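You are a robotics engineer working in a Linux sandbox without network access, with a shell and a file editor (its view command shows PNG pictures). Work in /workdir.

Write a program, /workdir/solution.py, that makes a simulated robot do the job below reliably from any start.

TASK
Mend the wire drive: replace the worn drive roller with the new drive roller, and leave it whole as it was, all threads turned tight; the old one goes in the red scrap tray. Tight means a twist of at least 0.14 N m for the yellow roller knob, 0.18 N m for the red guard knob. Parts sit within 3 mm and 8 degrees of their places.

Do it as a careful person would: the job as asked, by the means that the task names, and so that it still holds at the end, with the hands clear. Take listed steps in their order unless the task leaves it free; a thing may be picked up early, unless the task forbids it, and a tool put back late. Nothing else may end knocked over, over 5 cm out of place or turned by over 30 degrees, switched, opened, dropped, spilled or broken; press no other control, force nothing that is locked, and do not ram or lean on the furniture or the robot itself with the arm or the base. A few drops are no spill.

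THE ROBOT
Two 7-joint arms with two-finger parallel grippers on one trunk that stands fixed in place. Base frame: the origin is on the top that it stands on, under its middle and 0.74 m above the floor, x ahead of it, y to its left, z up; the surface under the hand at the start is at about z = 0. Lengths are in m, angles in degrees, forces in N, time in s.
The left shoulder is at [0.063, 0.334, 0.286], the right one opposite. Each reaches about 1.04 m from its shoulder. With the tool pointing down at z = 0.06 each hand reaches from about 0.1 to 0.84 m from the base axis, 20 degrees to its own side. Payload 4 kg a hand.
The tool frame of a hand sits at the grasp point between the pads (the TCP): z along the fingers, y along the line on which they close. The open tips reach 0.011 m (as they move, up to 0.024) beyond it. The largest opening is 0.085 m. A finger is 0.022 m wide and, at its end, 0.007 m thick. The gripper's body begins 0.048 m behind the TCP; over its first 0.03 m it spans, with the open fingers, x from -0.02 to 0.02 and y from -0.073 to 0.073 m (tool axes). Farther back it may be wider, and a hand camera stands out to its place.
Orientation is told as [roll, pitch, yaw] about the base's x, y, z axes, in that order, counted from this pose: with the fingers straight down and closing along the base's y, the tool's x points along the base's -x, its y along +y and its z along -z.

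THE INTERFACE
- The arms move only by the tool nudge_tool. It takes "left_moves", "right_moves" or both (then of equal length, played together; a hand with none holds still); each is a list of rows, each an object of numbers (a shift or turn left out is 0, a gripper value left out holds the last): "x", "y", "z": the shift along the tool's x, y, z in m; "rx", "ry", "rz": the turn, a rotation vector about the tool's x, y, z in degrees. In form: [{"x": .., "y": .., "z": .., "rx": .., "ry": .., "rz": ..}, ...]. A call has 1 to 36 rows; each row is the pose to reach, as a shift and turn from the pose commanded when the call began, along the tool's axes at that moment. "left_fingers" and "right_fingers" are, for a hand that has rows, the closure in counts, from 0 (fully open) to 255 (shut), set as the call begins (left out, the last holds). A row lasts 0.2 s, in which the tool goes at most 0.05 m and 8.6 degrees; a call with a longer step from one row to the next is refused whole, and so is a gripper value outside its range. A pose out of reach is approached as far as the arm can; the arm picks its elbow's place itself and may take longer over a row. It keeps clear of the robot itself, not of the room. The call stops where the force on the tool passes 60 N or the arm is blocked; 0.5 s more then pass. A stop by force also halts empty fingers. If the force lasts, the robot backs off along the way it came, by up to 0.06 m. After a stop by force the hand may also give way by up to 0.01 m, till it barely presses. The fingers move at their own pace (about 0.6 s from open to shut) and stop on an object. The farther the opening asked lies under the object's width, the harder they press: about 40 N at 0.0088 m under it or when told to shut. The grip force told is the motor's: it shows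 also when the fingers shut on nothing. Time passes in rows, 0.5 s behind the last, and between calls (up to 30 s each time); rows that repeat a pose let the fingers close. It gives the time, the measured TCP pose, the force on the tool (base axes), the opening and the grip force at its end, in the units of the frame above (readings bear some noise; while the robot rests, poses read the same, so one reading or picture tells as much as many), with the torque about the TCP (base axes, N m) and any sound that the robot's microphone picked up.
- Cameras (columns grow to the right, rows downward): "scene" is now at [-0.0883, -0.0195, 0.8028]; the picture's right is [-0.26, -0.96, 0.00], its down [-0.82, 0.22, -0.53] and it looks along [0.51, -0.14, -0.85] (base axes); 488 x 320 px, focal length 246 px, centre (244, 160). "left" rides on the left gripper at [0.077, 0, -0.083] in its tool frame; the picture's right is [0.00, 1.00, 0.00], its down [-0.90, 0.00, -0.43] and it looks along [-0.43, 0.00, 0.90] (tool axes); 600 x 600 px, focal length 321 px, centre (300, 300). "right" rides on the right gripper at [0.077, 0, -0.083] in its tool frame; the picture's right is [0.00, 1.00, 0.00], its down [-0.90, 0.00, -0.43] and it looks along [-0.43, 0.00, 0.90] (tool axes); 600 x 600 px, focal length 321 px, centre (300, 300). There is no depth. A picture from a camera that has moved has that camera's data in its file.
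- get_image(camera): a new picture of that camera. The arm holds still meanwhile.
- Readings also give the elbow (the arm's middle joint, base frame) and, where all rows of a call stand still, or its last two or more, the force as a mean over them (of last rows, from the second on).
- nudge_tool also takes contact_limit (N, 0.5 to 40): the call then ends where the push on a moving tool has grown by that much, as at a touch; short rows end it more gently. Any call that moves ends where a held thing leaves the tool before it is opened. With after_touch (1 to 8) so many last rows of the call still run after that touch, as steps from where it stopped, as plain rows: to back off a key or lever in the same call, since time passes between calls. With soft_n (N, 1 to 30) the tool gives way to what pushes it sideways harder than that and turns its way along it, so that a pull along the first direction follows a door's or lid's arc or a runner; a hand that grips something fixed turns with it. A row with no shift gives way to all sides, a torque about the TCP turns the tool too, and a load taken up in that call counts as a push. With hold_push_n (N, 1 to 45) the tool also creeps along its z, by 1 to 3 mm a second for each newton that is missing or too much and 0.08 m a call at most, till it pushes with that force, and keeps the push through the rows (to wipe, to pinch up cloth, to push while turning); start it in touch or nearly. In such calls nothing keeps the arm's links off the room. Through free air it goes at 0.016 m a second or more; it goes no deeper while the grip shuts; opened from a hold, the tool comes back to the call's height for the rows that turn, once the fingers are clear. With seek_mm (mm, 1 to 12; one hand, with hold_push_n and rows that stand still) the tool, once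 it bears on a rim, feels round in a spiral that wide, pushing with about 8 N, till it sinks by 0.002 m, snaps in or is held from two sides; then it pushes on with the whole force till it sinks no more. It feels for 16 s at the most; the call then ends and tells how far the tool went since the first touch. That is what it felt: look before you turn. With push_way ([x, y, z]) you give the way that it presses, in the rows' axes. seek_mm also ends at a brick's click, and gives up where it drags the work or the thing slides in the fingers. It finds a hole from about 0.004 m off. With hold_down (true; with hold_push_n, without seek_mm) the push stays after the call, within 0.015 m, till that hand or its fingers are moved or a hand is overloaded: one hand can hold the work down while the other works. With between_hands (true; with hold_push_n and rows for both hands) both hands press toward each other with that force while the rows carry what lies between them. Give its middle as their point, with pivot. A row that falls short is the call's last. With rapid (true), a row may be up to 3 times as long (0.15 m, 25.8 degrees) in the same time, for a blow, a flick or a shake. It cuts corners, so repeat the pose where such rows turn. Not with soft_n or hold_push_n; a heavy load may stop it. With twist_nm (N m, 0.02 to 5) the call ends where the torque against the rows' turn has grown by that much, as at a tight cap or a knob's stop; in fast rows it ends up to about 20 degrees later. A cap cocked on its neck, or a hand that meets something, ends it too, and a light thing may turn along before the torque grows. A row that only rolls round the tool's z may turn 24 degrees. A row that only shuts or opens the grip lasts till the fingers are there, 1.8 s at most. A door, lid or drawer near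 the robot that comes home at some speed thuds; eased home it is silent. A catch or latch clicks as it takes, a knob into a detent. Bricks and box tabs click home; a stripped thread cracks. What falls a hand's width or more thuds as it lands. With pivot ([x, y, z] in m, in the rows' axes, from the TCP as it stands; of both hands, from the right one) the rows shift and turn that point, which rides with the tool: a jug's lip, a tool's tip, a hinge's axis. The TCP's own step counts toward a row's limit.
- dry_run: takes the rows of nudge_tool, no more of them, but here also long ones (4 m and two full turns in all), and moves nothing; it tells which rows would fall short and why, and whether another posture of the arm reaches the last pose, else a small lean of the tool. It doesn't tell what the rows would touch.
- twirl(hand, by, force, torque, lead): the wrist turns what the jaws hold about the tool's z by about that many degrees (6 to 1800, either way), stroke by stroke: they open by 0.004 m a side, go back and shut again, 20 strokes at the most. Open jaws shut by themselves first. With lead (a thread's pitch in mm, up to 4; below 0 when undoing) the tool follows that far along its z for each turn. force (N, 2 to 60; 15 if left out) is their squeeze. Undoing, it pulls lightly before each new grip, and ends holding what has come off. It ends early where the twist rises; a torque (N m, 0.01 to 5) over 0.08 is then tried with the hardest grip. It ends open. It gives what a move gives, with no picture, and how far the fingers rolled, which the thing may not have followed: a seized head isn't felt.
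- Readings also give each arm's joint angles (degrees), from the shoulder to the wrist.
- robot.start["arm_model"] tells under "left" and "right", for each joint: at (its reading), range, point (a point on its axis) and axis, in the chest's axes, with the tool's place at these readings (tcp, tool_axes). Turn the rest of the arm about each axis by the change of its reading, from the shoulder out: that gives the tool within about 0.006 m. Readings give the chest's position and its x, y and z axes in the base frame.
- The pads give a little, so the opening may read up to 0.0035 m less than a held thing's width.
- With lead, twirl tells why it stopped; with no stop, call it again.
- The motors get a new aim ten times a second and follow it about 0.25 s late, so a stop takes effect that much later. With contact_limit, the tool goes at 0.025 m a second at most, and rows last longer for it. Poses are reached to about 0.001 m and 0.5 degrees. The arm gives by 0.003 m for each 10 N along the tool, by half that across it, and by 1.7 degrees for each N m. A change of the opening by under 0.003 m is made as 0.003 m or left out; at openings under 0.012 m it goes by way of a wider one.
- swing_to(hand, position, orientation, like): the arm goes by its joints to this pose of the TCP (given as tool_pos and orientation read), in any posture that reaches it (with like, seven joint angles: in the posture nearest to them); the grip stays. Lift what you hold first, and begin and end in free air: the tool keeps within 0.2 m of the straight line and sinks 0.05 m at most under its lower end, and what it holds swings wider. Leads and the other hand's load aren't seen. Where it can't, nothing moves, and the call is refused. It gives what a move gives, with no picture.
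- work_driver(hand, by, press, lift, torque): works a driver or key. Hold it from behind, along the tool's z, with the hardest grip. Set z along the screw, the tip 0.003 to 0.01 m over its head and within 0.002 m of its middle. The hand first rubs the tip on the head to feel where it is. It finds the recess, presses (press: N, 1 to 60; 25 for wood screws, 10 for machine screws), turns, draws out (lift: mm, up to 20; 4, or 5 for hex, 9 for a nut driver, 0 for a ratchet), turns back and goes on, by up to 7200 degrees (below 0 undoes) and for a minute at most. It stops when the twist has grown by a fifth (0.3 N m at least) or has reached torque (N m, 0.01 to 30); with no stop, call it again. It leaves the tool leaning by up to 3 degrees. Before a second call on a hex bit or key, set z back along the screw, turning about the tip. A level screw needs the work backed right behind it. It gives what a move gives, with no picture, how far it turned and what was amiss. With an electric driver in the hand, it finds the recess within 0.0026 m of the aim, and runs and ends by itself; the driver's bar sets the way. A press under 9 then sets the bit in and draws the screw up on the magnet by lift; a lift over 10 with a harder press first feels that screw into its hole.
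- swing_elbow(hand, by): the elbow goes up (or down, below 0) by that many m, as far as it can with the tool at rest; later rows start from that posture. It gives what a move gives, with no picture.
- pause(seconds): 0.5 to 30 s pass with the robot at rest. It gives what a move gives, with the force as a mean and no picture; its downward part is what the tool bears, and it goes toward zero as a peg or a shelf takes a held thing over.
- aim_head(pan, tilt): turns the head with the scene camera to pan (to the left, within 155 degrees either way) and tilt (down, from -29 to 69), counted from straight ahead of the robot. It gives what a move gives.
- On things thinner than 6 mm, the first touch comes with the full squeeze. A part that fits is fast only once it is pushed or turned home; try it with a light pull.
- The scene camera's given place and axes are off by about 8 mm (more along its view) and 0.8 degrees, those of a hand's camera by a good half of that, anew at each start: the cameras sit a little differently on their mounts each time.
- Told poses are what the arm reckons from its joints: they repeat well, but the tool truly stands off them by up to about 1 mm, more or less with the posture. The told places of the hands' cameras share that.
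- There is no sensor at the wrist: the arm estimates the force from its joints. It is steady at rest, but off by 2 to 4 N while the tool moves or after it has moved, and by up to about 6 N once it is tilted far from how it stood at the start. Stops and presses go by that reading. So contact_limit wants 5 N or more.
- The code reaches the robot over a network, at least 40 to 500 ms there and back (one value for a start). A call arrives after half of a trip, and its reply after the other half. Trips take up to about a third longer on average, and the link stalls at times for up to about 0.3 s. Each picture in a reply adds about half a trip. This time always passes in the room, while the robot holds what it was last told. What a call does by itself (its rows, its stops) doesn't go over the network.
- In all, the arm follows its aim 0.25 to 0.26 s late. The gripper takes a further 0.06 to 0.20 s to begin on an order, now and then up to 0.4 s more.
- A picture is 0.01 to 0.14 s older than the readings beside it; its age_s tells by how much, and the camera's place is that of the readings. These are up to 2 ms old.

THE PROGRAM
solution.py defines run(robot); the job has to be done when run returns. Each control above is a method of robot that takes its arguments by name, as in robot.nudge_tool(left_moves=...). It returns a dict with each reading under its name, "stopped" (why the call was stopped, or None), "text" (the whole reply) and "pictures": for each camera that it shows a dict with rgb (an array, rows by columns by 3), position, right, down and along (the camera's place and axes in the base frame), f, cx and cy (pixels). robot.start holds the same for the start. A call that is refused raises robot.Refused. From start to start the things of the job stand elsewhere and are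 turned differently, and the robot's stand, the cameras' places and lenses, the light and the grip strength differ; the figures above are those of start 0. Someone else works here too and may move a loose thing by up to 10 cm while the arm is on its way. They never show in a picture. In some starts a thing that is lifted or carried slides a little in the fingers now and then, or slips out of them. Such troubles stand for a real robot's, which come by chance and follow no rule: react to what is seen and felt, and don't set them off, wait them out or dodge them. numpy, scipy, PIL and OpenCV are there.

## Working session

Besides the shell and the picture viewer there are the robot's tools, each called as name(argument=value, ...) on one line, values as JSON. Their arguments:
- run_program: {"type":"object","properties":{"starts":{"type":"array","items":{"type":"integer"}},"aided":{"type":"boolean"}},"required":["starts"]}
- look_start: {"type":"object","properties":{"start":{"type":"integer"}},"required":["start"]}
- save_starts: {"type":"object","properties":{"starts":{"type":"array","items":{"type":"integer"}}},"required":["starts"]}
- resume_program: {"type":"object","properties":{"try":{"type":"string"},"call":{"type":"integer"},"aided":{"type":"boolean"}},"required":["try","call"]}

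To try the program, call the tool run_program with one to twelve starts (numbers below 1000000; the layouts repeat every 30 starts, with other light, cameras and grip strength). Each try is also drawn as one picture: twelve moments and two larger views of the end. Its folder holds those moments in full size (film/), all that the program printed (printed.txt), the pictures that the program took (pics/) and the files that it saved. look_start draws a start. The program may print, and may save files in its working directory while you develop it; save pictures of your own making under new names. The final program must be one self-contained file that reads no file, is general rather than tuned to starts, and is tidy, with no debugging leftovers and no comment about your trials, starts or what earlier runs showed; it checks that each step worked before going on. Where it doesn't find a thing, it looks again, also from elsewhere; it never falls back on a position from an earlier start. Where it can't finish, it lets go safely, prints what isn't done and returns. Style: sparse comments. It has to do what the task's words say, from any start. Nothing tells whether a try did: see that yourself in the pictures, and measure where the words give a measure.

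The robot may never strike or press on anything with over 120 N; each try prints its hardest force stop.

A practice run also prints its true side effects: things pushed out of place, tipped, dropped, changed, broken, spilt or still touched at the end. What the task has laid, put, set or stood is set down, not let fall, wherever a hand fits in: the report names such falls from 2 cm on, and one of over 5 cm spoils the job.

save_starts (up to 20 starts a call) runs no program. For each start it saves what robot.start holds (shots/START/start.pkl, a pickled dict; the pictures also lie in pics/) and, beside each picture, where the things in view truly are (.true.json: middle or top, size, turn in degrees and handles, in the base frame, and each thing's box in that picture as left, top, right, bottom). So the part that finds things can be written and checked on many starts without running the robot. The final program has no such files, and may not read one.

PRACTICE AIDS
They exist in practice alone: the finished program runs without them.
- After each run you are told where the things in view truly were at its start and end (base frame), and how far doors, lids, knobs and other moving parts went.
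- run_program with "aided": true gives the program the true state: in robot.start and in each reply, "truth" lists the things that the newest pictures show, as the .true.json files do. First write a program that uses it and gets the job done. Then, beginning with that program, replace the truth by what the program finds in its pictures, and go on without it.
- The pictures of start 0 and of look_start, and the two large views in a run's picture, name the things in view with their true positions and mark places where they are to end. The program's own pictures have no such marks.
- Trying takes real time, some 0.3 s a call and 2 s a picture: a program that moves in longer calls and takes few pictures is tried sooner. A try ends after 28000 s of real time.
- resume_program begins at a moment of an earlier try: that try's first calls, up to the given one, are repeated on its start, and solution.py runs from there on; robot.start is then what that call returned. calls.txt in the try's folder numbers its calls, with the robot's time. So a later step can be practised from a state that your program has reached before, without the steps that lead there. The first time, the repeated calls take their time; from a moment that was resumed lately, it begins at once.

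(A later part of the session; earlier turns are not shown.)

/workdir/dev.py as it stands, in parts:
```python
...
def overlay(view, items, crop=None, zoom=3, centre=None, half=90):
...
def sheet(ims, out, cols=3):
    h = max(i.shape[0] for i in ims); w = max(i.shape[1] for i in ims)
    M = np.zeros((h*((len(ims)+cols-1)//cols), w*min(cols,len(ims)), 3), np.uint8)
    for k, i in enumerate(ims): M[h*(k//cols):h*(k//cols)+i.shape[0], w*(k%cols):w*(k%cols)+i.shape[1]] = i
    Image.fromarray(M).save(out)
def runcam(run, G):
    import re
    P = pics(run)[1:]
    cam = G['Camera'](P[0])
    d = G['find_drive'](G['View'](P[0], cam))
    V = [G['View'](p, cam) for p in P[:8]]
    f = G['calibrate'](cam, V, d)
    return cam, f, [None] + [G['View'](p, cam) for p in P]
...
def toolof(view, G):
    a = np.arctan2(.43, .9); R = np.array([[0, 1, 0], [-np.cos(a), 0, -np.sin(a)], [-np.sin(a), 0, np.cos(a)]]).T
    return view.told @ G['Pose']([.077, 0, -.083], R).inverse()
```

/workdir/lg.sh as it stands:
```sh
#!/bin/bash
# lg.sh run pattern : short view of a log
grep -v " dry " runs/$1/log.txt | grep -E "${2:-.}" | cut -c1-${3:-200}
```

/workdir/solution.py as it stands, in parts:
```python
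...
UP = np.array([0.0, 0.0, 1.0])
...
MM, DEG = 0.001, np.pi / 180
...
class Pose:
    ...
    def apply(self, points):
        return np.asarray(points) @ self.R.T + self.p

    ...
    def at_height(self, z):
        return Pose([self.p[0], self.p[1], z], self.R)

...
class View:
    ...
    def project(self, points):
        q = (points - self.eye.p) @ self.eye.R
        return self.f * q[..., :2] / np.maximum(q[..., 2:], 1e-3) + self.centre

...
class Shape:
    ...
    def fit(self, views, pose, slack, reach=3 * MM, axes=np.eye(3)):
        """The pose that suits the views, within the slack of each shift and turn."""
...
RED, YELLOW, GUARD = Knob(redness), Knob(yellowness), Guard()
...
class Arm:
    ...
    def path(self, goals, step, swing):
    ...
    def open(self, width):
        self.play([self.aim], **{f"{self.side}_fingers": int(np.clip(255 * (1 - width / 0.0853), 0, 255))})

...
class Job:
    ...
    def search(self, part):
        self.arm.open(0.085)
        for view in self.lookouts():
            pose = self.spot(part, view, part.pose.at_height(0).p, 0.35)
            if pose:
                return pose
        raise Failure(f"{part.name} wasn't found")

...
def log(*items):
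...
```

run_program(starts=[1,2,3,4,6,7,8,9,10,17], aided=true)

```text
start 1: the program ran to its end; ended at 1126 s after 287 calls; force stops 0; side effects: none; picture: runs/016_start1/film.png
truly, at the start (base frame, m): new drive roller middle [0.358, 0.024, 0.006], turned -10.0 degrees; clear roller guard middle [0.375, -0.165, 0.108], turned -90.0 degrees; yellow roller knob middle [0.375, -0.165, 0.097], turned -90.0 degrees; red guard knob middle [0.375, -0.11, 0.122], turned -90.0 degrees; worn drive roller middle [0.375, -0.165, 0.082], turned -90.0 degrees; red scrap tray top [0.35, -0.39, 0.004], turned -90.0 degrees; drive leaflet middle [0.582, -0.155, 0.133], turned -88.0 degrees; red scrap tray middle [0.35, -0.39, 0.015], turned -90.0 degrees; mains rocker middle [0.445, 0.155, 0.017], turned -110.0 degrees; blue pointer knob middle [0.367, 0.155, 0.011], turned -130.0 degrees; yellow lamp lens middle [0.42, 0.23, 0.019], turned -90.0 degrees; green lamp lens middle [0.375, 0.23, 0.019], turned -90.0 degrees; red cable socket middle [0.29, 0.155, 0.017], turned -90.0 degrees
truly, at the end (base frame, m): new drive roller middle [0.375, -0.165, 0.082], turned 90.0 degrees; clear roller guard middle [0.375, -0.164, 0.108], turned -90.0 degrees; yellow roller knob middle [0.375, -0.165, 0.097], turned -149.0 degrees; red guard knob middle [0.375, -0.11, 0.123], turned 85.0 degrees; worn drive roller middle [0.363, -0.389, 0.01], turned -90.0 degrees; red scrap tray top [0.35, -0.39, 0.004], turned -90.0 degrees; drive leaflet middle [0.582, -0.155, 0.133], turned -88.0 degrees; blue pointer knob middle [0.367, 0.155, 0.011], turned -130.0 degrees; mains rocker middle [0.445, 0.155, 0.017], turned -110.0 degrees; red cable socket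 middle [0.29, 0.155, 0.017], turned -90.0 degrees; red scrap tray middle [0.35, -0.39, 0.015], turned -90.0 degrees; panel leaflet middle [0.629, 0.415, 0.133], turned -90.0 degrees; green lamp lens middle [0.375, 0.23, 0.019], turned -90.0 degrees; yellow lamp lens middle [0.42, 0.23, 0.019], turned -90.0 degrees
  651.8 sought the yellow knob -2.266
  924.9 sought the red knob -3.389
Done: the new roller is fitted, both knobs are tight and the worn roller is in the tray.

start 2: the program ran to its end; ended at 1170 s after 294 calls; force stops 0; side effects: none; picture: runs/016_start2/film.png
truly, at the start (base frame, m): new drive roller middle [0.259, -0.123, 0.006], turned -98.0 degrees; clear roller guard middle [0.375, -0.165, 0.108], turned -90.0 degrees; yellow roller knob middle [0.375, -0.165, 0.097], turned -90.0 degrees; red guard knob middle [0.375, -0.11, 0.122], turned -90.0 degrees; worn drive roller middle [0.375, -0.165, 0.082], turned -90.0 degrees; red scrap tray top [0.35, -0.39, 0.004], turned -90.0 degrees; drive leaflet middle [0.599, -0.161, 0.133], turned -88.0 degrees; mains rocker middle [0.445, 0.155, 0.017], turned -110.0 degrees; red scrap tray middle [0.35, -0.39, 0.015], turned -90.0 degrees; blue pointer knob middle [0.367, 0.155, 0.011], turned -130.0 degrees; red cable socket middle [0.29, 0.155, 0.017], turned -90.0 degrees; yellow lamp lens middle [0.42, 0.23, 0.019], turned -90.0 degrees; green lamp lens middle [0.375, 0.23, 0.019], turned -90.0 degrees
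truly, at the end (base frame, m): new drive roller middle [0.374, -0.165, 0.082], turned -90.0 degrees; clear roller guard middle [0.375, -0.165, 0.108], turned -90.0 degrees; yellow roller knob middle [0.375, -0.165, 0.097], turned 89.0 degrees; red guard knob middle [0.375, -0.11, 0.123], turned 41.0 degrees; worn drive roller middle [0.362, -0.39, 0.01], turned -90.0 degrees; red scrap tray top [0.35, -0.39, 0.004], turned -90.0 degrees; drive leaflet middle [0.599, -0.161, 0.133], turned -88.0 degrees; blue pointer knob middle [0.367, 0.155, 0.011], turned -130.0 degrees; mains rocker middle [0.445, 0.155, 0.017], turned -110.0 degrees; red cable socket middle [0.29, 0.155, 0.017], turned -90.0 degrees; red scrap tray middle [0.35, -0.39, 0.015], turned -90.0 degrees; panel leaflet middle [0.629, 0.415, 0.133], turned -90.0 degrees; green lamp lens middle [0.375, 0.23, 0.019], turned -90.0 degrees; panel fuse middle [0.33, 0.23, 0.023], turned 180.0 degrees; yellow lamp lens middle [0.42, 0.23, 0.019], turned -90.0 degrees
  951.7 sought the red knob -2.741
Done: the new roller is fitted, both knobs are tight and the worn roller is in the tray.

start 3: the program ran to its end; ended at 1145 s after 286 calls; force stops 0; side effects: none; picture: runs/016_start3/film.png
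truly, at the start (base frame, m): new drive roller middle [0.237, -0.081, 0.006], turned 19.0 degrees; clear roller guard middle [0.325, -0.165, 0.108], turned -90.0 degrees; yellow roller knob middle [0.325, -0.165, 0.097], turned -90.0 degrees; red guard knob middle [0.325, -0.11, 0.122], turned -90.0 degrees; worn drive roller middle [0.325, -0.165, 0.082], turned -90.0 degrees; red scrap tray top [0.3, -0.39, 0.004], turned -90.0 degrees; drive leaflet middle [0.533, -0.179, 0.133], turned -101.0 degrees; red scrap tray middle [0.3, -0.39, 0.015], turned -90.0 degrees; mains rocker middle [0.395, 0.155, 0.017], turned -110.0 degrees; blue pointer knob middle [0.317, 0.155, 0.011], turned -130.0 degrees
truly, at the end (base frame, m): new drive roller middle [0.325, -0.165, 0.082], turned -1.0 degrees; clear roller guard middle [0.325, -0.165, 0.108], turned -90.0 degrees; yellow roller knob middle [0.325, -0.165, 0.097], turned -90.0 degrees; red guard knob middle [0.325, -0.11, 0.123], turned 56.0 degrees; worn drive roller middle [0.311, -0.39, 0.01], turned -91.0 degrees; red scrap tray top [0.3, -0.39, 0.004], turned -90.0 degrees; drive leaflet middle [0.533, -0.179, 0.133], turned -101.0 degrees; panel leaflet middle [0.579, 0.415, 0.133], turned -90.0 degrees; blue pointer knob middle [0.317, 0.155, 0.011], turned -130.0 degrees; mains rocker middle [0.395, 0.155, 0.017], turned -110.0 degrees; red cable socket middle [0.24, 0.155, 0.017], turned -90.0 degrees; red scrap tray middle [0.3, -0.39, 0.015], turned -90.0 degrees; green lamp lens middle [0.325, 0.23, 0.019], turned -90.0 degrees; panel fuse middle [0.28, 0.23, 0.023], turned 180.0 degrees; yellow lamp lens middle [0.37, 0.23, 0.019], turned -90.0 degrees
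  675.5 sought the yellow knob -0.602
  940.3 sought the red knob -2.489
Done: the new roller is fitted, both knobs are tight and the worn roller is in the tray.

start 4: the program ran to its end; ended at 1207 s after 336 calls; force stops 0; side effects: none; picture: runs/016_start4/film.png
truly, at the start (base frame, m): new drive roller middle [0.228, -0.032, 0.006], turned 135.0 degrees; clear roller guard middle [0.375, -0.115, 0.108], turned -90.0 degrees; yellow roller knob middle [0.375, -0.115, 0.097], turned -90.0 degrees; red guard knob middle [0.375, -0.06, 0.122], turned -90.0 degrees; worn drive roller middle [0.375, -0.115, 0.082], turned -90.0 degrees; red scrap tray top [0.35, -0.34, 0.004], turned -90.0 degrees; drive leaflet middle [0.567, -0.091, 0.133], turned -78.0 degrees; red scrap tray middle [0.35, -0.34, 0.015], turned -90.0 degrees; mains rocker middle [0.445, 0.205, 0.017], turned -110.0 degrees; blue pointer knob middle [0.367, 0.205, 0.011], turned -130.0 degrees; yellow lamp lens middle [0.42, 0.28, 0.019], turned -90.0 degrees; green lamp lens middle [0.375, 0.28, 0.019], turned -90.0 degrees; red cable socket middle [0.29, 0.205, 0.017], turned -90.0 degrees
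truly, at the end (base frame, m): new drive roller middle [0.375, -0.115, 0.082], turned -180.0 degrees; clear roller guard middle [0.375, -0.115, 0.108], turned -90.0 degrees; yellow roller knob middle [0.375, -0.115, 0.097], turned 87.0 degrees; red guard knob middle [0.375, -0.06, 0.123], turned 82.0 degrees; worn drive roller middle [0.361, -0.341, 0.01], turned -90.0 degrees; red scrap tray top [0.35, -0.34, 0.004], turned -90.0 degrees; drive leaflet middle [0.567, -0.091, 0.133], turned -78.0 degrees; blue pointer knob middle [0.367, 0.205, 0.011], turned -130.0 degrees; mains rocker middle [0.445, 0.205, 0.017], turned -110.0 degrees; red cable socket middle [0.29, 0.205, 0.017], turned -90.0 degrees; red scrap tray middle [0.35, -0.34, 0.015], turned -90.0 degrees; panel leaflet middle [0.629, 0.465, 0.133], turned -90.0 degrees; green lamp lens middle [0.375, 0.28, 0.019], turned -90.0 degrees; yellow lamp lens middle [0.42, 0.28, 0.019], turned -90.0 degrees
  642.4 FAILURE the new roller slipped out of the fingers
  928.2 FAILURE the guard slipped out of the fingers
Done: the new roller is fitted, both knobs are tight and the worn roller is in the tray.

start 6: the program ran to its end; ended at 1113 s after 285 calls; force stops 0; side effects: none; picture: runs/016_start6/film.png
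truly, at the start (base frame, m): new drive roller middle [0.111, 0.005, 0.006], turned -56.0 degrees; clear roller guard middle [0.325, -0.165, 0.108], turned -90.0 degrees; yellow roller knob middle [0.325, -0.165, 0.097], turned -90.0 degrees; red guard knob middle [0.325, -0.11, 0.122], turned -90.0 degrees; worn drive roller middle [0.325, -0.165, 0.082], turned -90.0 degrees; red scrap tray top [0.3, -0.39, 0.004], turned -90.0 degrees; drive leaflet middle [0.53, -0.126, 0.133], turned -79.0 degrees; red scrap tray middle [0.3, -0.39, 0.015], turned -90.0 degrees; mains rocker middle [0.395, 0.155, 0.017], turned -110.0 degrees; blue pointer knob middle [0.317, 0.155, 0.011], turned -130.0 degrees
truly, at the end (base frame, m): new drive roller middle [0.325, -0.165, 0.082], turned 0.0 degrees; clear roller guard middle [0.325, -0.165, 0.108], turned -90.0 degrees; yellow roller knob middle [0.325, -0.165, 0.097], turned -150.0 degrees; red guard knob middle [0.325, -0.11, 0.123], turned 51.0 degrees; worn drive roller middle [0.312, -0.391, 0.01], turned -89.0 degrees; red scrap tray top [0.3, -0.39, 0.004], turned -90.0 degrees; drive leaflet middle [0.53, -0.126, 0.133], turned -79.0 degrees; panel leaflet middle [0.579, 0.415, 0.133], turned -90.0 degrees; blue pointer knob middle [0.317, 0.155, 0.011], turned -130.0 degrees; mains rocker middle [0.395, 0.155, 0.017], turned -110.0 degrees; red cable socket middle [0.24, 0.155, 0.017], turned -90.0 degrees; red scrap tray middle [0.3, -0.39, 0.015], turned -90.0 degrees
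Done: the new roller is fitted, both knobs are tight and the worn roller is in the tray.

start 7: the program ran to its end; ended at 1213 s after 298 calls; force stops 0; side effects: none; picture: runs/016_start7/film.png
truly, at the start (base frame, m): new drive roller middle [0.292, -0.094, 0.006], turned -164.0 degrees; clear roller guard middle [0.375, -0.165, 0.108], turned -90.0 degrees; yellow roller knob middle [0.375, -0.165, 0.097], turned -90.0 degrees; red guard knob middle [0.375, -0.11, 0.122], turned -90.0 degrees; worn drive roller middle [0.375, -0.165, 0.082], turned -90.0 degrees; red scrap tray top [0.35, -0.39, 0.004], turned -90.0 degrees; drive leaflet middle [0.597, -0.201, 0.133], turned -95.0 degrees; mains rocker middle [0.445, 0.155, 0.017], turned -110.0 degrees; red scrap tray middle [0.35, -0.39, 0.015], turned -90.0 degrees; blue pointer knob middle [0.367, 0.155, 0.011], turned -130.0 degrees; red cable socket middle [0.29, 0.155, 0.017], turned -90.0 degrees
truly, at the end (base frame, m): new drive roller middle [0.375, -0.165, 0.082], turned 180.0 degrees; clear roller guard middle [0.375, -0.165, 0.108], turned -90.0 degrees; yellow roller knob middle [0.375, -0.165, 0.097], turned 87.0 degrees; red guard knob middle [0.375, -0.11, 0.123], turned 86.0 degrees; worn drive roller middle [0.362, -0.391, 0.01], turned -91.0 degrees; red scrap tray top [0.35, -0.39, 0.004], turned -90.0 degrees; drive leaflet middle [0.597, -0.201, 0.133], turned -95.0 degrees; blue pointer knob middle [0.367, 0.155, 0.011], turned -130.0 degrees; mains rocker middle [0.445, 0.155, 0.017], turned -110.0 degrees; red cable socket middle [0.29, 0.155, 0.017], turned -90.0 degrees; red scrap tray middle [0.35, -0.39, 0.015], turned -90.0 degrees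; panel leaflet middle [0.629, 0.415, 0.133], turned -90.0 degrees
Done: the new roller is fitted, both knobs are tight and the worn roller is in the tray.

start 8: the program ran to its end; ended at 478 s after 139 calls; force stops 0; side effects: none; picture: runs/016_start8/film.png
truly, at the start (base frame, m): new drive roller middle [0.39, -0.049, 0.006], turned -178.0 degrees; clear roller guard middle [0.375, -0.165, 0.108], turned -90.0 degrees; yellow roller knob middle [0.375, -0.165, 0.097], turned -90.0 degrees; red guard knob middle [0.375, -0.11, 0.122], turned -90.0 degrees; worn drive roller middle [0.375, -0.165, 0.082], turned -90.0 degrees; red scrap tray top [0.35, -0.39, 0.004], turned -90.0 degrees; drive leaflet middle [0.628, -0.234, 0.133], turned -90.0 degrees; red scrap tray middle [0.35, -0.39, 0.015], turned -90.0 degrees; mains rocker middle [0.445, 0.155, 0.017], turned -110.0 degrees; blue pointer knob middle [0.367, 0.155, 0.011], turned -130.0 degrees; yellow lamp lens middle [0.42, 0.23, 0.019], turned -90.0 degrees; green lamp lens middle [0.375, 0.23, 0.019], turned -90.0 degrees; red cable socket middle [0.29, 0.155, 0.017], turned -90.0 degrees
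truly, at the end (base frame, m): new drive roller middle [0.39, -0.049, 0.006], turned -178.0 degrees; clear roller guard middle [0.366, -0.164, 0.112], turned -101.0 degrees; yellow roller knob middle [0.375, -0.165, 0.097], turned -90.0 degrees; red guard knob middle [0.311, -0.011, 0.009], turned -14.0 degrees; worn drive roller middle [0.375, -0.165, 0.082], turned -90.0 degrees; red scrap tray top [0.35, -0.39, 0.004], turned -90.0 degrees; drive leaflet middle [0.628, -0.234, 0.133], turned -90.0 degrees; red scrap tray middle [0.35, -0.39, 0.015], turned -90.0 degrees; panel leaflet middle [0.629, 0.415, 0.133], turned -90.0 degrees; green lamp lens middle [0.375, 0.23, 0.019], turned -90.0 degrees; yellow lamp lens middle [0.42, 0.23, 0.019], turned -90.0 degrees
  321.6 FAILURE the guard slipped out of the fingers
  370.6 FAILURE the guard wasn't found
  423.2 FAILURE the guard wasn't found
  475.2 FAILURE the guard wasn't found
Stopped: the guard wasn't found. Not done: take off the guard; take off the yellow knob; scrap the worn roller; fit the new roller; screw on the yellow knob; fit the guard; screw on the red knob.

start 9: the program ran to its end; ended at 1252 s after 335 calls; force stops 0; side effects: none; picture: runs/016_start9/film.png
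truly, at the start (base frame, m): new drive roller middle [0.127, 0.103, 0.006], turned -112.0 degrees; clear roller guard middle [0.325, -0.115, 0.108], turned -90.0 degrees; yellow roller knob middle [0.325, -0.115, 0.097], turned -90.0 degrees; red guard knob middle [0.325, -0.06, 0.122], turned -90.0 degrees; worn drive roller middle [0.325, -0.115, 0.082], turned -90.0 degrees; red scrap tray top [0.3, -0.34, 0.004], turned -90.0 degrees; drive leaflet middle [0.509, -0.077, 0.133], turned -90.0 degrees; red scrap tray middle [0.3, -0.34, 0.015], turned -90.0 degrees; mains rocker middle [0.395, 0.205, 0.017], turned -110.0 degrees; blue pointer knob middle [0.317, 0.205, 0.011], turned -130.0 degrees; yellow lamp lens middle [0.37, 0.28, 0.019], turned -90.0 degrees
truly, at the end (base frame, m): new drive roller middle [0.325, -0.116, 0.082], turned 0.0 degrees; clear roller guard middle [0.325, -0.115, 0.108], turned -90.0 degrees; yellow roller knob middle [0.325, -0.115, 0.097], turned 87.0 degrees; red guard knob middle [0.325, -0.06, 0.123], turned 49.0 degrees; worn drive roller middle [0.311, -0.339, 0.01], turned -91.0 degrees; red scrap tray top [0.3, -0.34, 0.004], turned -90.0 degrees; drive leaflet middle [0.509, -0.077, 0.133], turned -90.0 degrees; panel leaflet middle [0.579, 0.465, 0.133], turned -90.0 degrees; blue pointer knob middle [0.317, 0.205, 0.011], turned -130.0 degrees; mains rocker middle [0.395, 0.205, 0.017], turned -110.0 degrees; red cable socket middle [0.24, 0.205, 0.017], turned -90.0 degrees; red scrap tray middle [0.3, -0.34, 0.015], turned -90.0 degrees; yellow lamp lens middle [0.37, 0.28, 0.019], turned -90.0 degrees
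  721.2 sought the new roller -0.701
  762.2 sought the yellow knob -2.790
 1036.7 sought the red knob -2.964
Done: the new roller is fitted, both knobs are tight and the worn roller is in the tray.

start 10: the program ran to its end; ended at 767 s after 196 calls; force stops 0; side effects: wd roller knob on the floor; picture: runs/016_start10/film.png
truly, at the start (base frame, m): new drive roller middle [0.192, -0.15, 0.006], turned 137.0 degrees; clear roller guard middle [0.375, -0.165, 0.108], turned -90.0 degrees; yellow roller knob middle [0.375, -0.165, 0.097], turned -90.0 degrees; red guard knob middle [0.375, -0.11, 0.122], turned -90.0 degrees; worn drive roller middle [0.375, -0.165, 0.082], turned -90.0 degrees; red scrap tray top [0.35, -0.39, 0.004], turned -90.0 degrees; drive leaflet middle [0.584, -0.186, 0.133], turned -87.0 degrees; red scrap tray middle [0.35, -0.39, 0.015], turned -90.0 degrees; red cable socket middle [0.29, 0.155, 0.017], turned -90.0 degrees; blue pointer knob middle [0.367, 0.155, 0.011], turned -130.0 degrees; mains rocker middle [0.445, 0.155, 0.017], turned -110.0 degrees
truly, at the end (base frame, m): new drive roller middle [0.374, -0.166, 0.082], turned 180.0 degrees; clear roller guard middle [0.251, -0.002, 0.006], turned -90.0 degrees; yellow roller knob middle [-1.589, -0.138, -0.726], turned -13.0 degrees; red guard knob middle [0.373, -0.012, 0.009], turned -2.0 degrees; worn drive roller middle [0.363, -0.39, 0.01], turned -90.0 degrees; red scrap tray top [0.35, -0.39, 0.004], turned -90.0 degrees; drive leaflet middle [0.584, -0.186, 0.133], turned -87.0 degrees; red scrap tray middle [0.35, -0.39, 0.015], turned -90.0 degrees; panel leaflet middle [0.629, 0.415, 0.133], turned -90.0 degrees; blue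 pointer knob middle [0.367, 0.155, 0.011], turned -130.0 degrees; mains rocker middle [0.445, 0.155, 0.017], turned -110.0 degrees; red cable socket middle [0.29, 0.155, 0.017], turned -90.0 degrees; green lamp lens middle [0.375, 0.23, 0.019], turned -90.0 degrees; panel fuse middle [0.33, 0.23, 0.023], turned 180.0 degrees; yellow lamp lens middle [0.42, 0.23, 0.019], turned -90.0 degrees
  745.3 FAILURE the yellow knob isn't on its thread
  756.7 FAILURE the yellow knob isn't on its thread
  759.9 FAILURE the yellow knob isn't on its thread
  763.1 FAILURE the yellow knob isn't on its thread
Stopped: the yellow knob isn't on its thread. Not done: screw on the yellow knob; fit the guard; screw on the red knob.

start 17: the program ran to its end; ended at 1211 s after 310 calls; force stops 0; side effects: none; picture: runs/016_start17/film.png
truly, at the start (base frame, m): new drive roller middle [0.135, -0.036, 0.006], turned 127.0 degrees; clear roller guard middle [0.275, -0.165, 0.108], turned -90.0 degrees; yellow roller knob middle [0.275, -0.165, 0.097], turned -90.0 degrees; red guard knob middle [0.275, -0.11, 0.122], turned -90.0 degrees; worn drive roller middle [0.275, -0.165, 0.082], turned -90.0 degrees; red scrap tray top [0.25, -0.39, 0.004], turned -90.0 degrees; drive leaflet middle [0.456, -0.235, 0.133], turned -89.0 degrees; red scrap tray middle [0.25, -0.39, 0.015], turned -90.0 degrees; mains rocker middle [0.345, 0.155, 0.017], turned -110.0 degrees
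truly, at the end (base frame, m): new drive roller middle [0.275, -0.165, 0.082], turned 180.0 degrees; clear roller guard middle [0.275, -0.165, 0.108], turned -90.0 degrees; yellow roller knob middle [0.275, -0.165, 0.097], turned 84.0 degrees; red guard knob middle [0.275, -0.11, 0.123], turned 54.0 degrees; worn drive roller middle [0.261, -0.392, 0.01], turned -91.0 degrees; red scrap tray top [0.25, -0.39, 0.004], turned -90.0 degrees; drive leaflet middle [0.456, -0.235, 0.133], turned -89.0 degrees; panel leaflet middle [0.529, 0.415, 0.133], turned -90.0 degrees; blue pointer knob middle [0.267, 0.155, 0.011], turned -130.0 degrees; mains rocker middle [0.345, 0.155, 0.017], turned -110.0 degrees; red cable socket middle [0.19, 0.155, 0.017], turned -90.0 degrees; red scrap tray middle [0.25, -0.39, 0.015], turned -90.0 degrees; green lamp lens middle [0.275, 0.23, 0.019], turned -90.0 degrees; yellow lamp lens middle [0.32, 0.23, 0.019], turned -90.0 degrees
Done: the new roller is fitted, both knobs are tight and the worn roller is in the tray.
```

```bash
cd /workdir; ./lg.sh 016_start10 . 330 | awk '$1>700 && $1<760' | sed 's/cle:[^ ]* //; s/red:[^ ]* //; s/wor:[^ )]*//; s/new:[^ ]* //; s/the force on the tool changed by as much.*/TOUCH/'
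```

```text
  700.9     r [0.3693, -0.1655, 0.103] [-0.2, -9.7, 1.0] F [-0.4, -1.0, 2.1] Tz -0.19 w 0.04 J (6 25 -34 128 42 29 107) stopped in row 12 (right hand): TOUCH
  702.5     r [0.3693, -0.1654, 0.103] [-0.2, -9.7, 1.0] F [-0.3, -1.0, 1.4] Tz -0.2 w 0.04 J (6 25 -34 128 42 29 107) 
  702.5 slip_on the new roller -0.218 [-0.59 -0.09  3.78]
  703.9     r [0.3693, -0.1654, 0.1029] [-0.3, -9.8, 1.0] F [-0.2, -0.9, 1.3] Tz -0.21 w 0.05 J (6 25 -34 128 42 29 107) 
  705.8     r [0.3692, -0.1653, 0.1381] [-0.2, -9.8, 1.0] F [0.3, 0.2, -1.5] Tz -0.1 w 0.05 J (0 20 -40 126 34 36 115) 
  705.8   pic 45 (yel:[421,63,9],0,0 )
  705.8 rise the new roller [-0.2533 -0.2228 -0.3274] -0.131 0.799
  705.8 ===== screw on the yellow knob
  708.7     r [0.369, -0.1651, 0.26] [-0.2, -9.8, 1.0] F [-0.7, -1.1, -0.7] Tz -0.12 w 0.05 J (-14 7 -51 112 14 56 138) 
  712.1     r [0.3437, -0.165, 0.28] [0.2, -0.1, 0.0] F [-0.1, -0.6, -1.7] Tz -0.17 w 0.05 J (28 5 -2 107 0 68 150) 
  713.9     r [0.3436, -0.1651, 0.2797] [0.2, -0.1, 0.0] F [-0.2, -0.7, -1.7] Tz -0.16 w 0.0448 J (28 5 -2 107 0 68 150) 
  717.1     r [0.4193, 0.0622, 0.166] [0.0, 0.1, 0.0] F [0.4, 0.8, -0.3] Tz -0.02 w 0.0448 J (46 37 -3 80 2 62 131) 
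  717.1   pic 46 (yel:[421,63,9],0,0 )
  717.1 spot the yellow knob ((0.830 [ 0.4199  0.0632 -0.    ] -5.404))
  719.7     r [0.4201, 0.0622, 0.0661] [-0.2, 0.2, 0.5] F [-0.6, -0.1, 0.7] Tz -0.05 w 0.0448 J (46 45 -2 86 2 49 132) 
  719.7   pic 47 (yel:[421,63,9],0,0 )
  719.7 spot the yellow knob ((0.950 [ 0.4197  0.0634 -0.    ] -2.924))
  721.8     r [0.4193, 0.0633, 0.0676] [-0.2, 0.2, 0.4] F [-0.2, -0.3, -0.1] Tz -0.01 w 0.0448 J (46 45 -2 86 2 49 131) 
  721.8   pic 48 (yel:[421,63,9],0,0 )
  721.8 spot the yellow knob ((0.960 [ 0.4199  0.063  -0.    ] -0.793))
  726.5     r [0.4195, 0.0626, 0.0266] [-0.2, 0.2, -0.1] F [-0.7, -0.9, 2.0] Tz -0.03 w 0.0448 J (46 49 -2 88 3 44 130) 
  728.0     r [0.4197, 0.0628, 0.027] [-0.1, 0.1, -0.1] F [-0.8, -1.0, 2.3] Tz -0.02 w 0.0267 J (46 49 -2 88 3 44 130) 
  728.0   pic 49 (yel:[421,63,9],0,0 )
  728.0 hold the yellow knob [-0.06 -0.05 27.  ] -0.693 0.863 free [-1.57  0.09 28.69] -0.691 0.868 0.916
  730.9     r [0.4197, 0.0633, 0.0468] [-0.1, 0.1, 0.0] F [-0.9, 0.0, -0.8] Tz -0.28 w 0.0267 J (46 47 -3 87 3 46 130) 
  730.9   pic 50 (yel:[421,63,28],0,0 )
  730.9 hold the yellow knob [ 0.07 -0.06 27.  ] -0.693 0.759 free [-3.66 -0.02 30.54] -0.684 4.698 0.940
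  730.9 slid the yellow knob [-3.66 -0.02 30.54] 4.698
  734.2     r [0.4194, 0.0626, 0.1853] [-0.2, 0.1, 0.0] F [0.6, -0.5, -1.3] Tz -0.15 w 0.0267 J (45 36 -4 78 2 66 131) 
  737.4     r [0.3722, -0.166, 0.145] [0.1, 4.5, 0.2] F [-0.5, 0.3, 0.1] Tz -0.17 w 0.0267 J (24 22 -2 114 -2 49 155) 
  737.4   pic 51 (yel:[373,-166,127],0,4 )
  737.4 hold the yellow knob [-3.66  0.25 30.54] -0.693 0.920 free [-3.5   0.2  30.13] -0.678 1.378 0.926
  739.7     r [0.3726, -0.1655, 0.1332] [0.1, 4.5, 0.2] F [0.0, 0.3, 0.7] Tz -0.04 w 0.0267 J (24 23 -2 115 -2 46 155) 
  739.7   pic 52 (yel:[373,-166,115],0,4 )
  739.7 hold the yellow knob [-3.48  0.11 30.54] -0.693 0.859 free [-3.56  0.1  30.18] -0.694 3.103 0.881
  742.4     r [0.373, -0.1654, 0.1272] [0.1, 4.5, 0.2] F [0.6, 0.4, 1.0] Tz -0.01 w 0.0267 J (24 24 -3 115 -1 45 155) stopped in row 5 (right hand): TOUCH
  743.9     r [0.373, -0.1654, 0.1272] [0.1, 4.5, 0.2] F [0.8, 0.4, 0.4] Tz -0.01 w 0.0267 J (24 24 -3 115 -1 45 155) 
  743.9 slip_on the yellow knob 2.279 [ 0.46 -0.06  6.28]
  745.3     r [0.373, -0.1654, 0.1271] [-0.3, 4.8, 0.2] F [0.9, 0.1, 0.5] Tz 0.06 w 0.0368 J (24 24 -3 115 -1 46 155) heard: thud
  745.3   pic 53 (yel:[-232,-157,-332],179,90 )
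  745.3 rise the yellow knob [ 0.17 -0.12 13.85] 0.000 0.050
  745.3 FAILURE the yellow knob isn't on its thread
  747.6     r [0.373, -0.1654, 0.1272] [-0.3, 4.8, 0.2] F [0.8, 0.1, 0.7] Tz 0.07 w 0.04 J (24 24 -3 115 -1 46 155) heard: thud, thud
  749.4     r [0.3724, -0.1651, 0.1848] [-0.3, 4.8, 0.2] F [-0.8, -0.5, -1.1] Tz -0.06 w 0.04 J (23 18 -4 110 -1 57 154) 
  754.3     r [0.3736, -0.1653, 0.1852] [-0.2, 1.0, -149.8] F [0.1, -0.6, 0.1] Tz -0.15 w 0.04 J (47 15 24 115 -8 50 12) 
  756.7     r [0.3734, -0.1657, 0.1451] [-0.1, -0.1, -179.6] F [-0.7, -1.4, 0.9] Tz -0.13 w 0.04 J (51 20 30 118 -14 45 -11) 
  756.7   pic 54 (yel:[-1589,-138,-726],-13,90 )
  756.7 rise the yellow knob [-0.02 -0.04 13.75] 0.000 0.070
  756.7 FAILURE the yellow knob isn't on its thread
  758.5     r [0.3734, -0.1656, 0.1453] [-0.1, -0.1, -179.6] F [-0.7, -1.5, 1.0] Tz -0.13 w 0.04 J (51 20 30 118 -14 45 -11) 
  759.9     r [0.3734, -0.1656, 0.1453] [-0.1, -0.1, -179.6] F [-0.8, -1.6, 1.0] Tz -0.13 w 0.04 J (51 20 30 118 -14 45 -11) 
  759.9   pic 55 (yel:[-1589,-138,-726],-13,90 )
  759.9 rise the yellow knob [-0.02 -0.01 14.  ] 0.000 0.062
  759.9 FAILURE the yellow knob isn't on its thread
```

```bash
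cd /workdir && for s in 1 2 3 4 6 7 8 9 10 17; do echo "== $s"; ./lg.sh 016_start$s "slid|slip_on|sought|left the tool|since the first" 400 | sed 's/ r \[.*J ([^)]*)//; s/the right tool went since the first touch://; s/stopped in row . (right hand)://' | cut -c1-130; done
```

```text
== 1
  289.5 slid the red knob [ 1.32 -0.71 29.34] 1.904
  315.1 slid the guard [-0.72 -0.92 23.83] 1.309
  546.4 slid the yellow knob [ 0.66 -0.37 29.67] 1.166
  612.4 slid the new roller [-0.98  0.99 25.76] 0.335
  618.4 slip_on the new roller -0.652 [ 0.39 -0.04  3.35]
  636.3 slid the yellow knob [-2.05  0.67 28.97] 2.536
  645.6 slip_on the yellow knob 3.234 [ 0.59 -0.06  7.23]
  649.6      [0.001, 0.0001, -0.0057] |  it sank and bears again, or is held from two sides; the commanded pose is now the measure
  651.8 sought the yellow knob -2.266
  865.4 slid the guard [-0.66 -1.08 24.37] 0.467
  867.5 slid the guard [ 0.62 -0.92 23.49] 0.237
  878.1 slip_on the guard -0.095 [0.49 0.99 3.91]
  901.4 slid the red knob [-3.66  1.13 29.94] 3.724
  905.9 slip_on the red knob 3.111 [0.3  0.29 7.11]
  922.7      [0.0018, -0.0004, -0.0062] |  it sank and bears again, or is held from two sides; the commanded pose is now the measu
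  924.9 sought the red knob -3.389
== 2
  286.7 slid the red knob [-0.31  0.74 29.56] 0.645
  326.1 slid the guard [ 1.03 -1.15 24.21] 0.516
  579.7 slid the yellow knob [ 0.65 -0.98 30.01] 0.718
  641.8 slid the new roller [-0.57 -0.28 26.37] 0.529
  653.6 slip_on the new roller -0.785 [ 0.38 -0.28  3.21]
  685.9 slip_on the yellow knob -0.002 [-0.02 -0.08  4.  ]
  914.7 slip_on the guard -0.102 [0.21 0.26 3.9 ]
  934.1 slid the red knob [-1.88 -1.23 29.4 ] 1.981
  944.4 slip_on the red knob 3.759 [-0.4   0.1   7.76]
  949.2      [0.0018, -0.0003, -0.0062] |  it sank and bears again, or is held from two sides; the commanded pose is now the measu
  951.7 sought the red knob -2.741
== 3
  284.9 slid the red knob [ 1.99  0.17 23.66] 6.091
  316.6 slid the guard [-0.61  1.63 23.28] 1.664
  624.6 slip_on the new roller 0.094 [0.08 0.68 4.09]
  655.5 slip_on the yellow knob 4.698 [ 0.21 -0.25  8.7 ]
  673.0      [-0.0003, 0.0, -0.0005]
  675.5 sought the yellow knob -0.602
  904.5 slip_on the guard -0.118 [0.14 0.4  3.88]
  923.4 slid the red knob [-1.91  1.27 29.3 ] 2.403
  933.5 slip_on the red knob 3.511 [0.18 0.04 7.51]
  937.9      [0.0015, -0.0002, -0.0061] |  it sank and bears again, or is held from two sides; the commanded pose is now the measu
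  940.3 sought the red knob -2.489
== 4
  328.9 slid the guard [ 1.3  -1.62 26.61] 0.154
  641.1     heard: thud |  the held thing left the tool; the commanded pose is now the measured one
  684.9 slip_on the new roller -0.298 [ 0.29 -0.21  3.7 ]
  712.9 slip_on the yellow knob 0.005 [-0.07  0.19  4.  ]
  922.2 slid the guard [-0.46 -1.82 23.57] 0.235
  927.0     heard: thud |  the held thing left the tool; the commanded pose is now the measured one
  960.6 slid the guard [-0.32 -1.84 23.3 ] 0.149
  968.9 slid the guard [-1.21 -0.49 28.02] 0.880
  974.9 slip_on the guard -0.520 [-0.03  0.18  3.48]
 1004.7 slip_on the red knob -0.497 [-0.05 -0.21  3.5 ]
== 6
  286.8 slid the red knob [ 0.15 -1.22 29.05] 1.197
  322.4 slid the guard [ 0.51 -1.81 23.99] 1.230
  546.9 slid the yellow knob [-1.57 -1.24 30.48] 1.785
  577.5 slid the worn roller [ 0.1  -0.31 26.86] 1.275
  619.8 slip_on the new roller -0.201 [0.55 0.42 3.8 ]
  648.4 slip_on the yellow knob 0.101 [-0.42 -0.27  4.1 ]
  879.1 slip_on the guard -0.300 [-0.13  0.3   3.7 ]
  907.5 slip_on the red knob -0.200 [-0.23 -0.06  3.8 ]
== 7
  294.4 slid the red knob [ 0.17  1.05 30.87] 1.378
  680.5 slip_on the new roller -0.078 [ 0.29 -0.25  3.92]
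  709.4 slid the yellow knob [ 0.58 -1.42 29.24] 0.181
  713.8 slip_on the yellow knob -1.940 [1.28 0.23 2.06]
  941.8 slid the guard [-0.26 -1.12 24.08] 0.088
  954.6 slip_on the guard -0.676 [0.29 0.28 3.32]
 1002.5 slip_on the red knob -0.200 [-0.68 -0.21  3.8 ]
== 8
  282.6 slid the red knob [ 1.69  0.28 29.7 ] 1.372
  292.9 slid the red knob [-2.97 -0.43 30.76] 3.944
  318.6 slid the guard [-0.25 -0.63 23.43] 0.894
  320.4      the held thing left the tool; the commanded pose is now the measured one
== 9
  281.9 slid the red knob [-2.62 -0.78 30.05] 3.381
  310.0 slid the guard [ 0.42 -0.89 23.12] 1.112
  610.9 slid the worn roller [-0.61 -0.51 25.99] 1.312
  708.9 slip_on the new roller 9.099 [ 0.69  0.12 13.1 ]
  717.1      [0.0003, -0.0007, -0.0004] |  it sank and bears again, or is held from two sides; the commanded pose is now the measu
  721.2 sought the new roller -0.701
  743.2 slid the yellow knob [-2.64 -1.04 29.75] 2.989
  755.1 slip_on the yellow knob 3.110 [-0.02 -0.04  7.11]
  759.7      [0.0016, 0.0, -0.0059] |  it sank and bears again, or is held from two sides; the commanded pose is now the measured 
  762.2 sought the yellow knob -2.790
  983.5 slid the guard [-0.07 -0.65 23.63] 0.498
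  993.1 slid the guard [ 0.53 -0.57 23.5 ] 0.804
  997.8 slip_on the guard -0.503 [0.73 0.23 3.5 ]
 1018.0 slid the red knob [-2.38 -0.99 30.2 ] 3.410
 1029.2 slip_on the red knob 3.236 [0.92 0.28 7.24]
 1034.1      [0.001, -0.0004, -0.0062] |  it sank and bears again, or is held from two sides; the commanded pose is now the measur
 1036.7 sought the red knob -2.964
== 10
  300.4 slid the red knob [-0.42  1.4  30.03] 0.905
  345.5 slid the guard [-0.69 -1.57 24.11] 1.150
  351.7 slid the guard [-0.61 -2.01 26.32] 0.657
  610.5 slid the yellow knob [-0.88 -1.13 30.39] 2.140
  702.5 slip_on the new roller -0.218 [-0.59 -0.09  3.78]
  730.9 slid the yellow knob [-3.66 -0.02 30.54] 4.698
  743.9 slip_on the yellow knob 2.279 [ 0.46 -0.06  6.28]
== 17
  598.2 slid the yellow knob [-2.89 -0.26 29.7 ] 1.982
  681.2 slip_on the new roller 0.007 [0.38 0.24 4.01]
  717.4 slip_on the yellow knob -0.003 [ 0.6  -0.04  4.  ]
  972.8 slip_on the guard -0.095 [-0.32 -0.33  3.9 ]
 1003.7 slip_on the red knob 0.004 [-0.24 -0.32  4.  ]
```

```bash
cd /workdir && cat >> dev.py <<'E'
def events(run):
    import re
    n=0; tr=''
    for l in open(run+'/log.txt'):
        w=l.split()
        if len(w)>2 and w[1]=='pic': n=int(w[2]); tr=l
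        elif len(w)>4 and w[1] in('hold','spot','rise'):
            name=w[3]; key={'guard':'cle'}.get(name,name[:3])
            m=re.search(key+r':\[(-?\d+),(-?\d+),(-?\d+)\],(-?\d+),(\d+)',tr)
            yield n,w[1],name,l,(list(map(float,m.groups())) if m else None)
E
cat > t10.py <<'E'
import sys,time,re; sys.path.insert(0,'.')
exec(open('solution.py').read())
from dev import *
ims=[]
for run,name,t in (('10','yellow',730.9),('1','red',901.4),('9','yellow',743.2),('9','red',1018.0),('8','red',292.9),('3','yellow',650)):
    run='runs/016_start'+run
    cam,f,V=runcam(run,globals())
    n,k,nm,l,tr=min((e for e in events(run) if e[1]=='hold' and e[2]==name),key=lambda e:abs(float(e[3].split()[0])-t))
    v=V[n]; tool=toolof(v,globals()); sh={'red':RED,'yellow':YELLOW}[name]
    p=sh.fit([v],Pose(tool.apply([0,0,.027])).at_height(tr[2]*MM-.0085),np.array([2*MM,2*MM,0,0,0,0]))
    print(l.strip(),tr,tool.p)
    ims.append(overlay(v,[(sh,p)],zoom=5,half=48,centre=v.project(p.p+.01*UP)))
sheet(ims,'view/a.png')
E
python t10.py | cut -c1-220
```

```text
730.9 hold the yellow knob [ 0.07 -0.06 27.  ] -0.693 0.759 free [-3.66 -0.02 30.54] -0.684 4.698 0.940 [421.0, 63.0, 28.0, 0.0, 0.0] [0.41824335 0.06330547 0.04646316]
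901.4 hold the red knob [-1.26 -0.47 26.9 ] 90.007 0.530 free [-3.66  1.13 29.94] 90.007 3.724 0.823 [375.0, -108.0, 149.0, 90.0, 1.0] [ 0.37255093 -0.10593757  0.16720878]
743.2 hold the yellow knob [ 0.18 -0.97 26.9 ] 89.953 0.798 free [-2.64 -1.04 29.75] 89.952 2.989 0.941 [369.0, 36.0, 28.0, -2.0, 0.0] [0.36844732 0.03494983 0.04647697]
1018.0 hold the red knob [ 0.53 -1.12 27.4 ] 59.109 0.805 free [-2.38 -0.99 30.2 ] 59.091 3.410 0.910 [298.0, 37.0, 28.0, -3.0, 0.0] [0.29751907 0.03601742 0.04693538]
292.9 hold the red knob [-1.57 -0.22 29.7 ] -80.104 0.844 free [-2.97 -0.43 30.76] -80.100 3.944 0.914 [309.0, -14.0, 32.0, -13.0, 0.0] [ 0.30898289 -0.01623406  0.05124092]
650.9 hold the yellow knob [-1.41  0.1  27.3 ] 89.456 0.837 free [-2.71  0.18 28.79] 89.451 0.853 0.899 [326.0, -167.0, 123.0, -90.0, 0.0] [ 0.32758139 -0.16676717  0.14112427]
```

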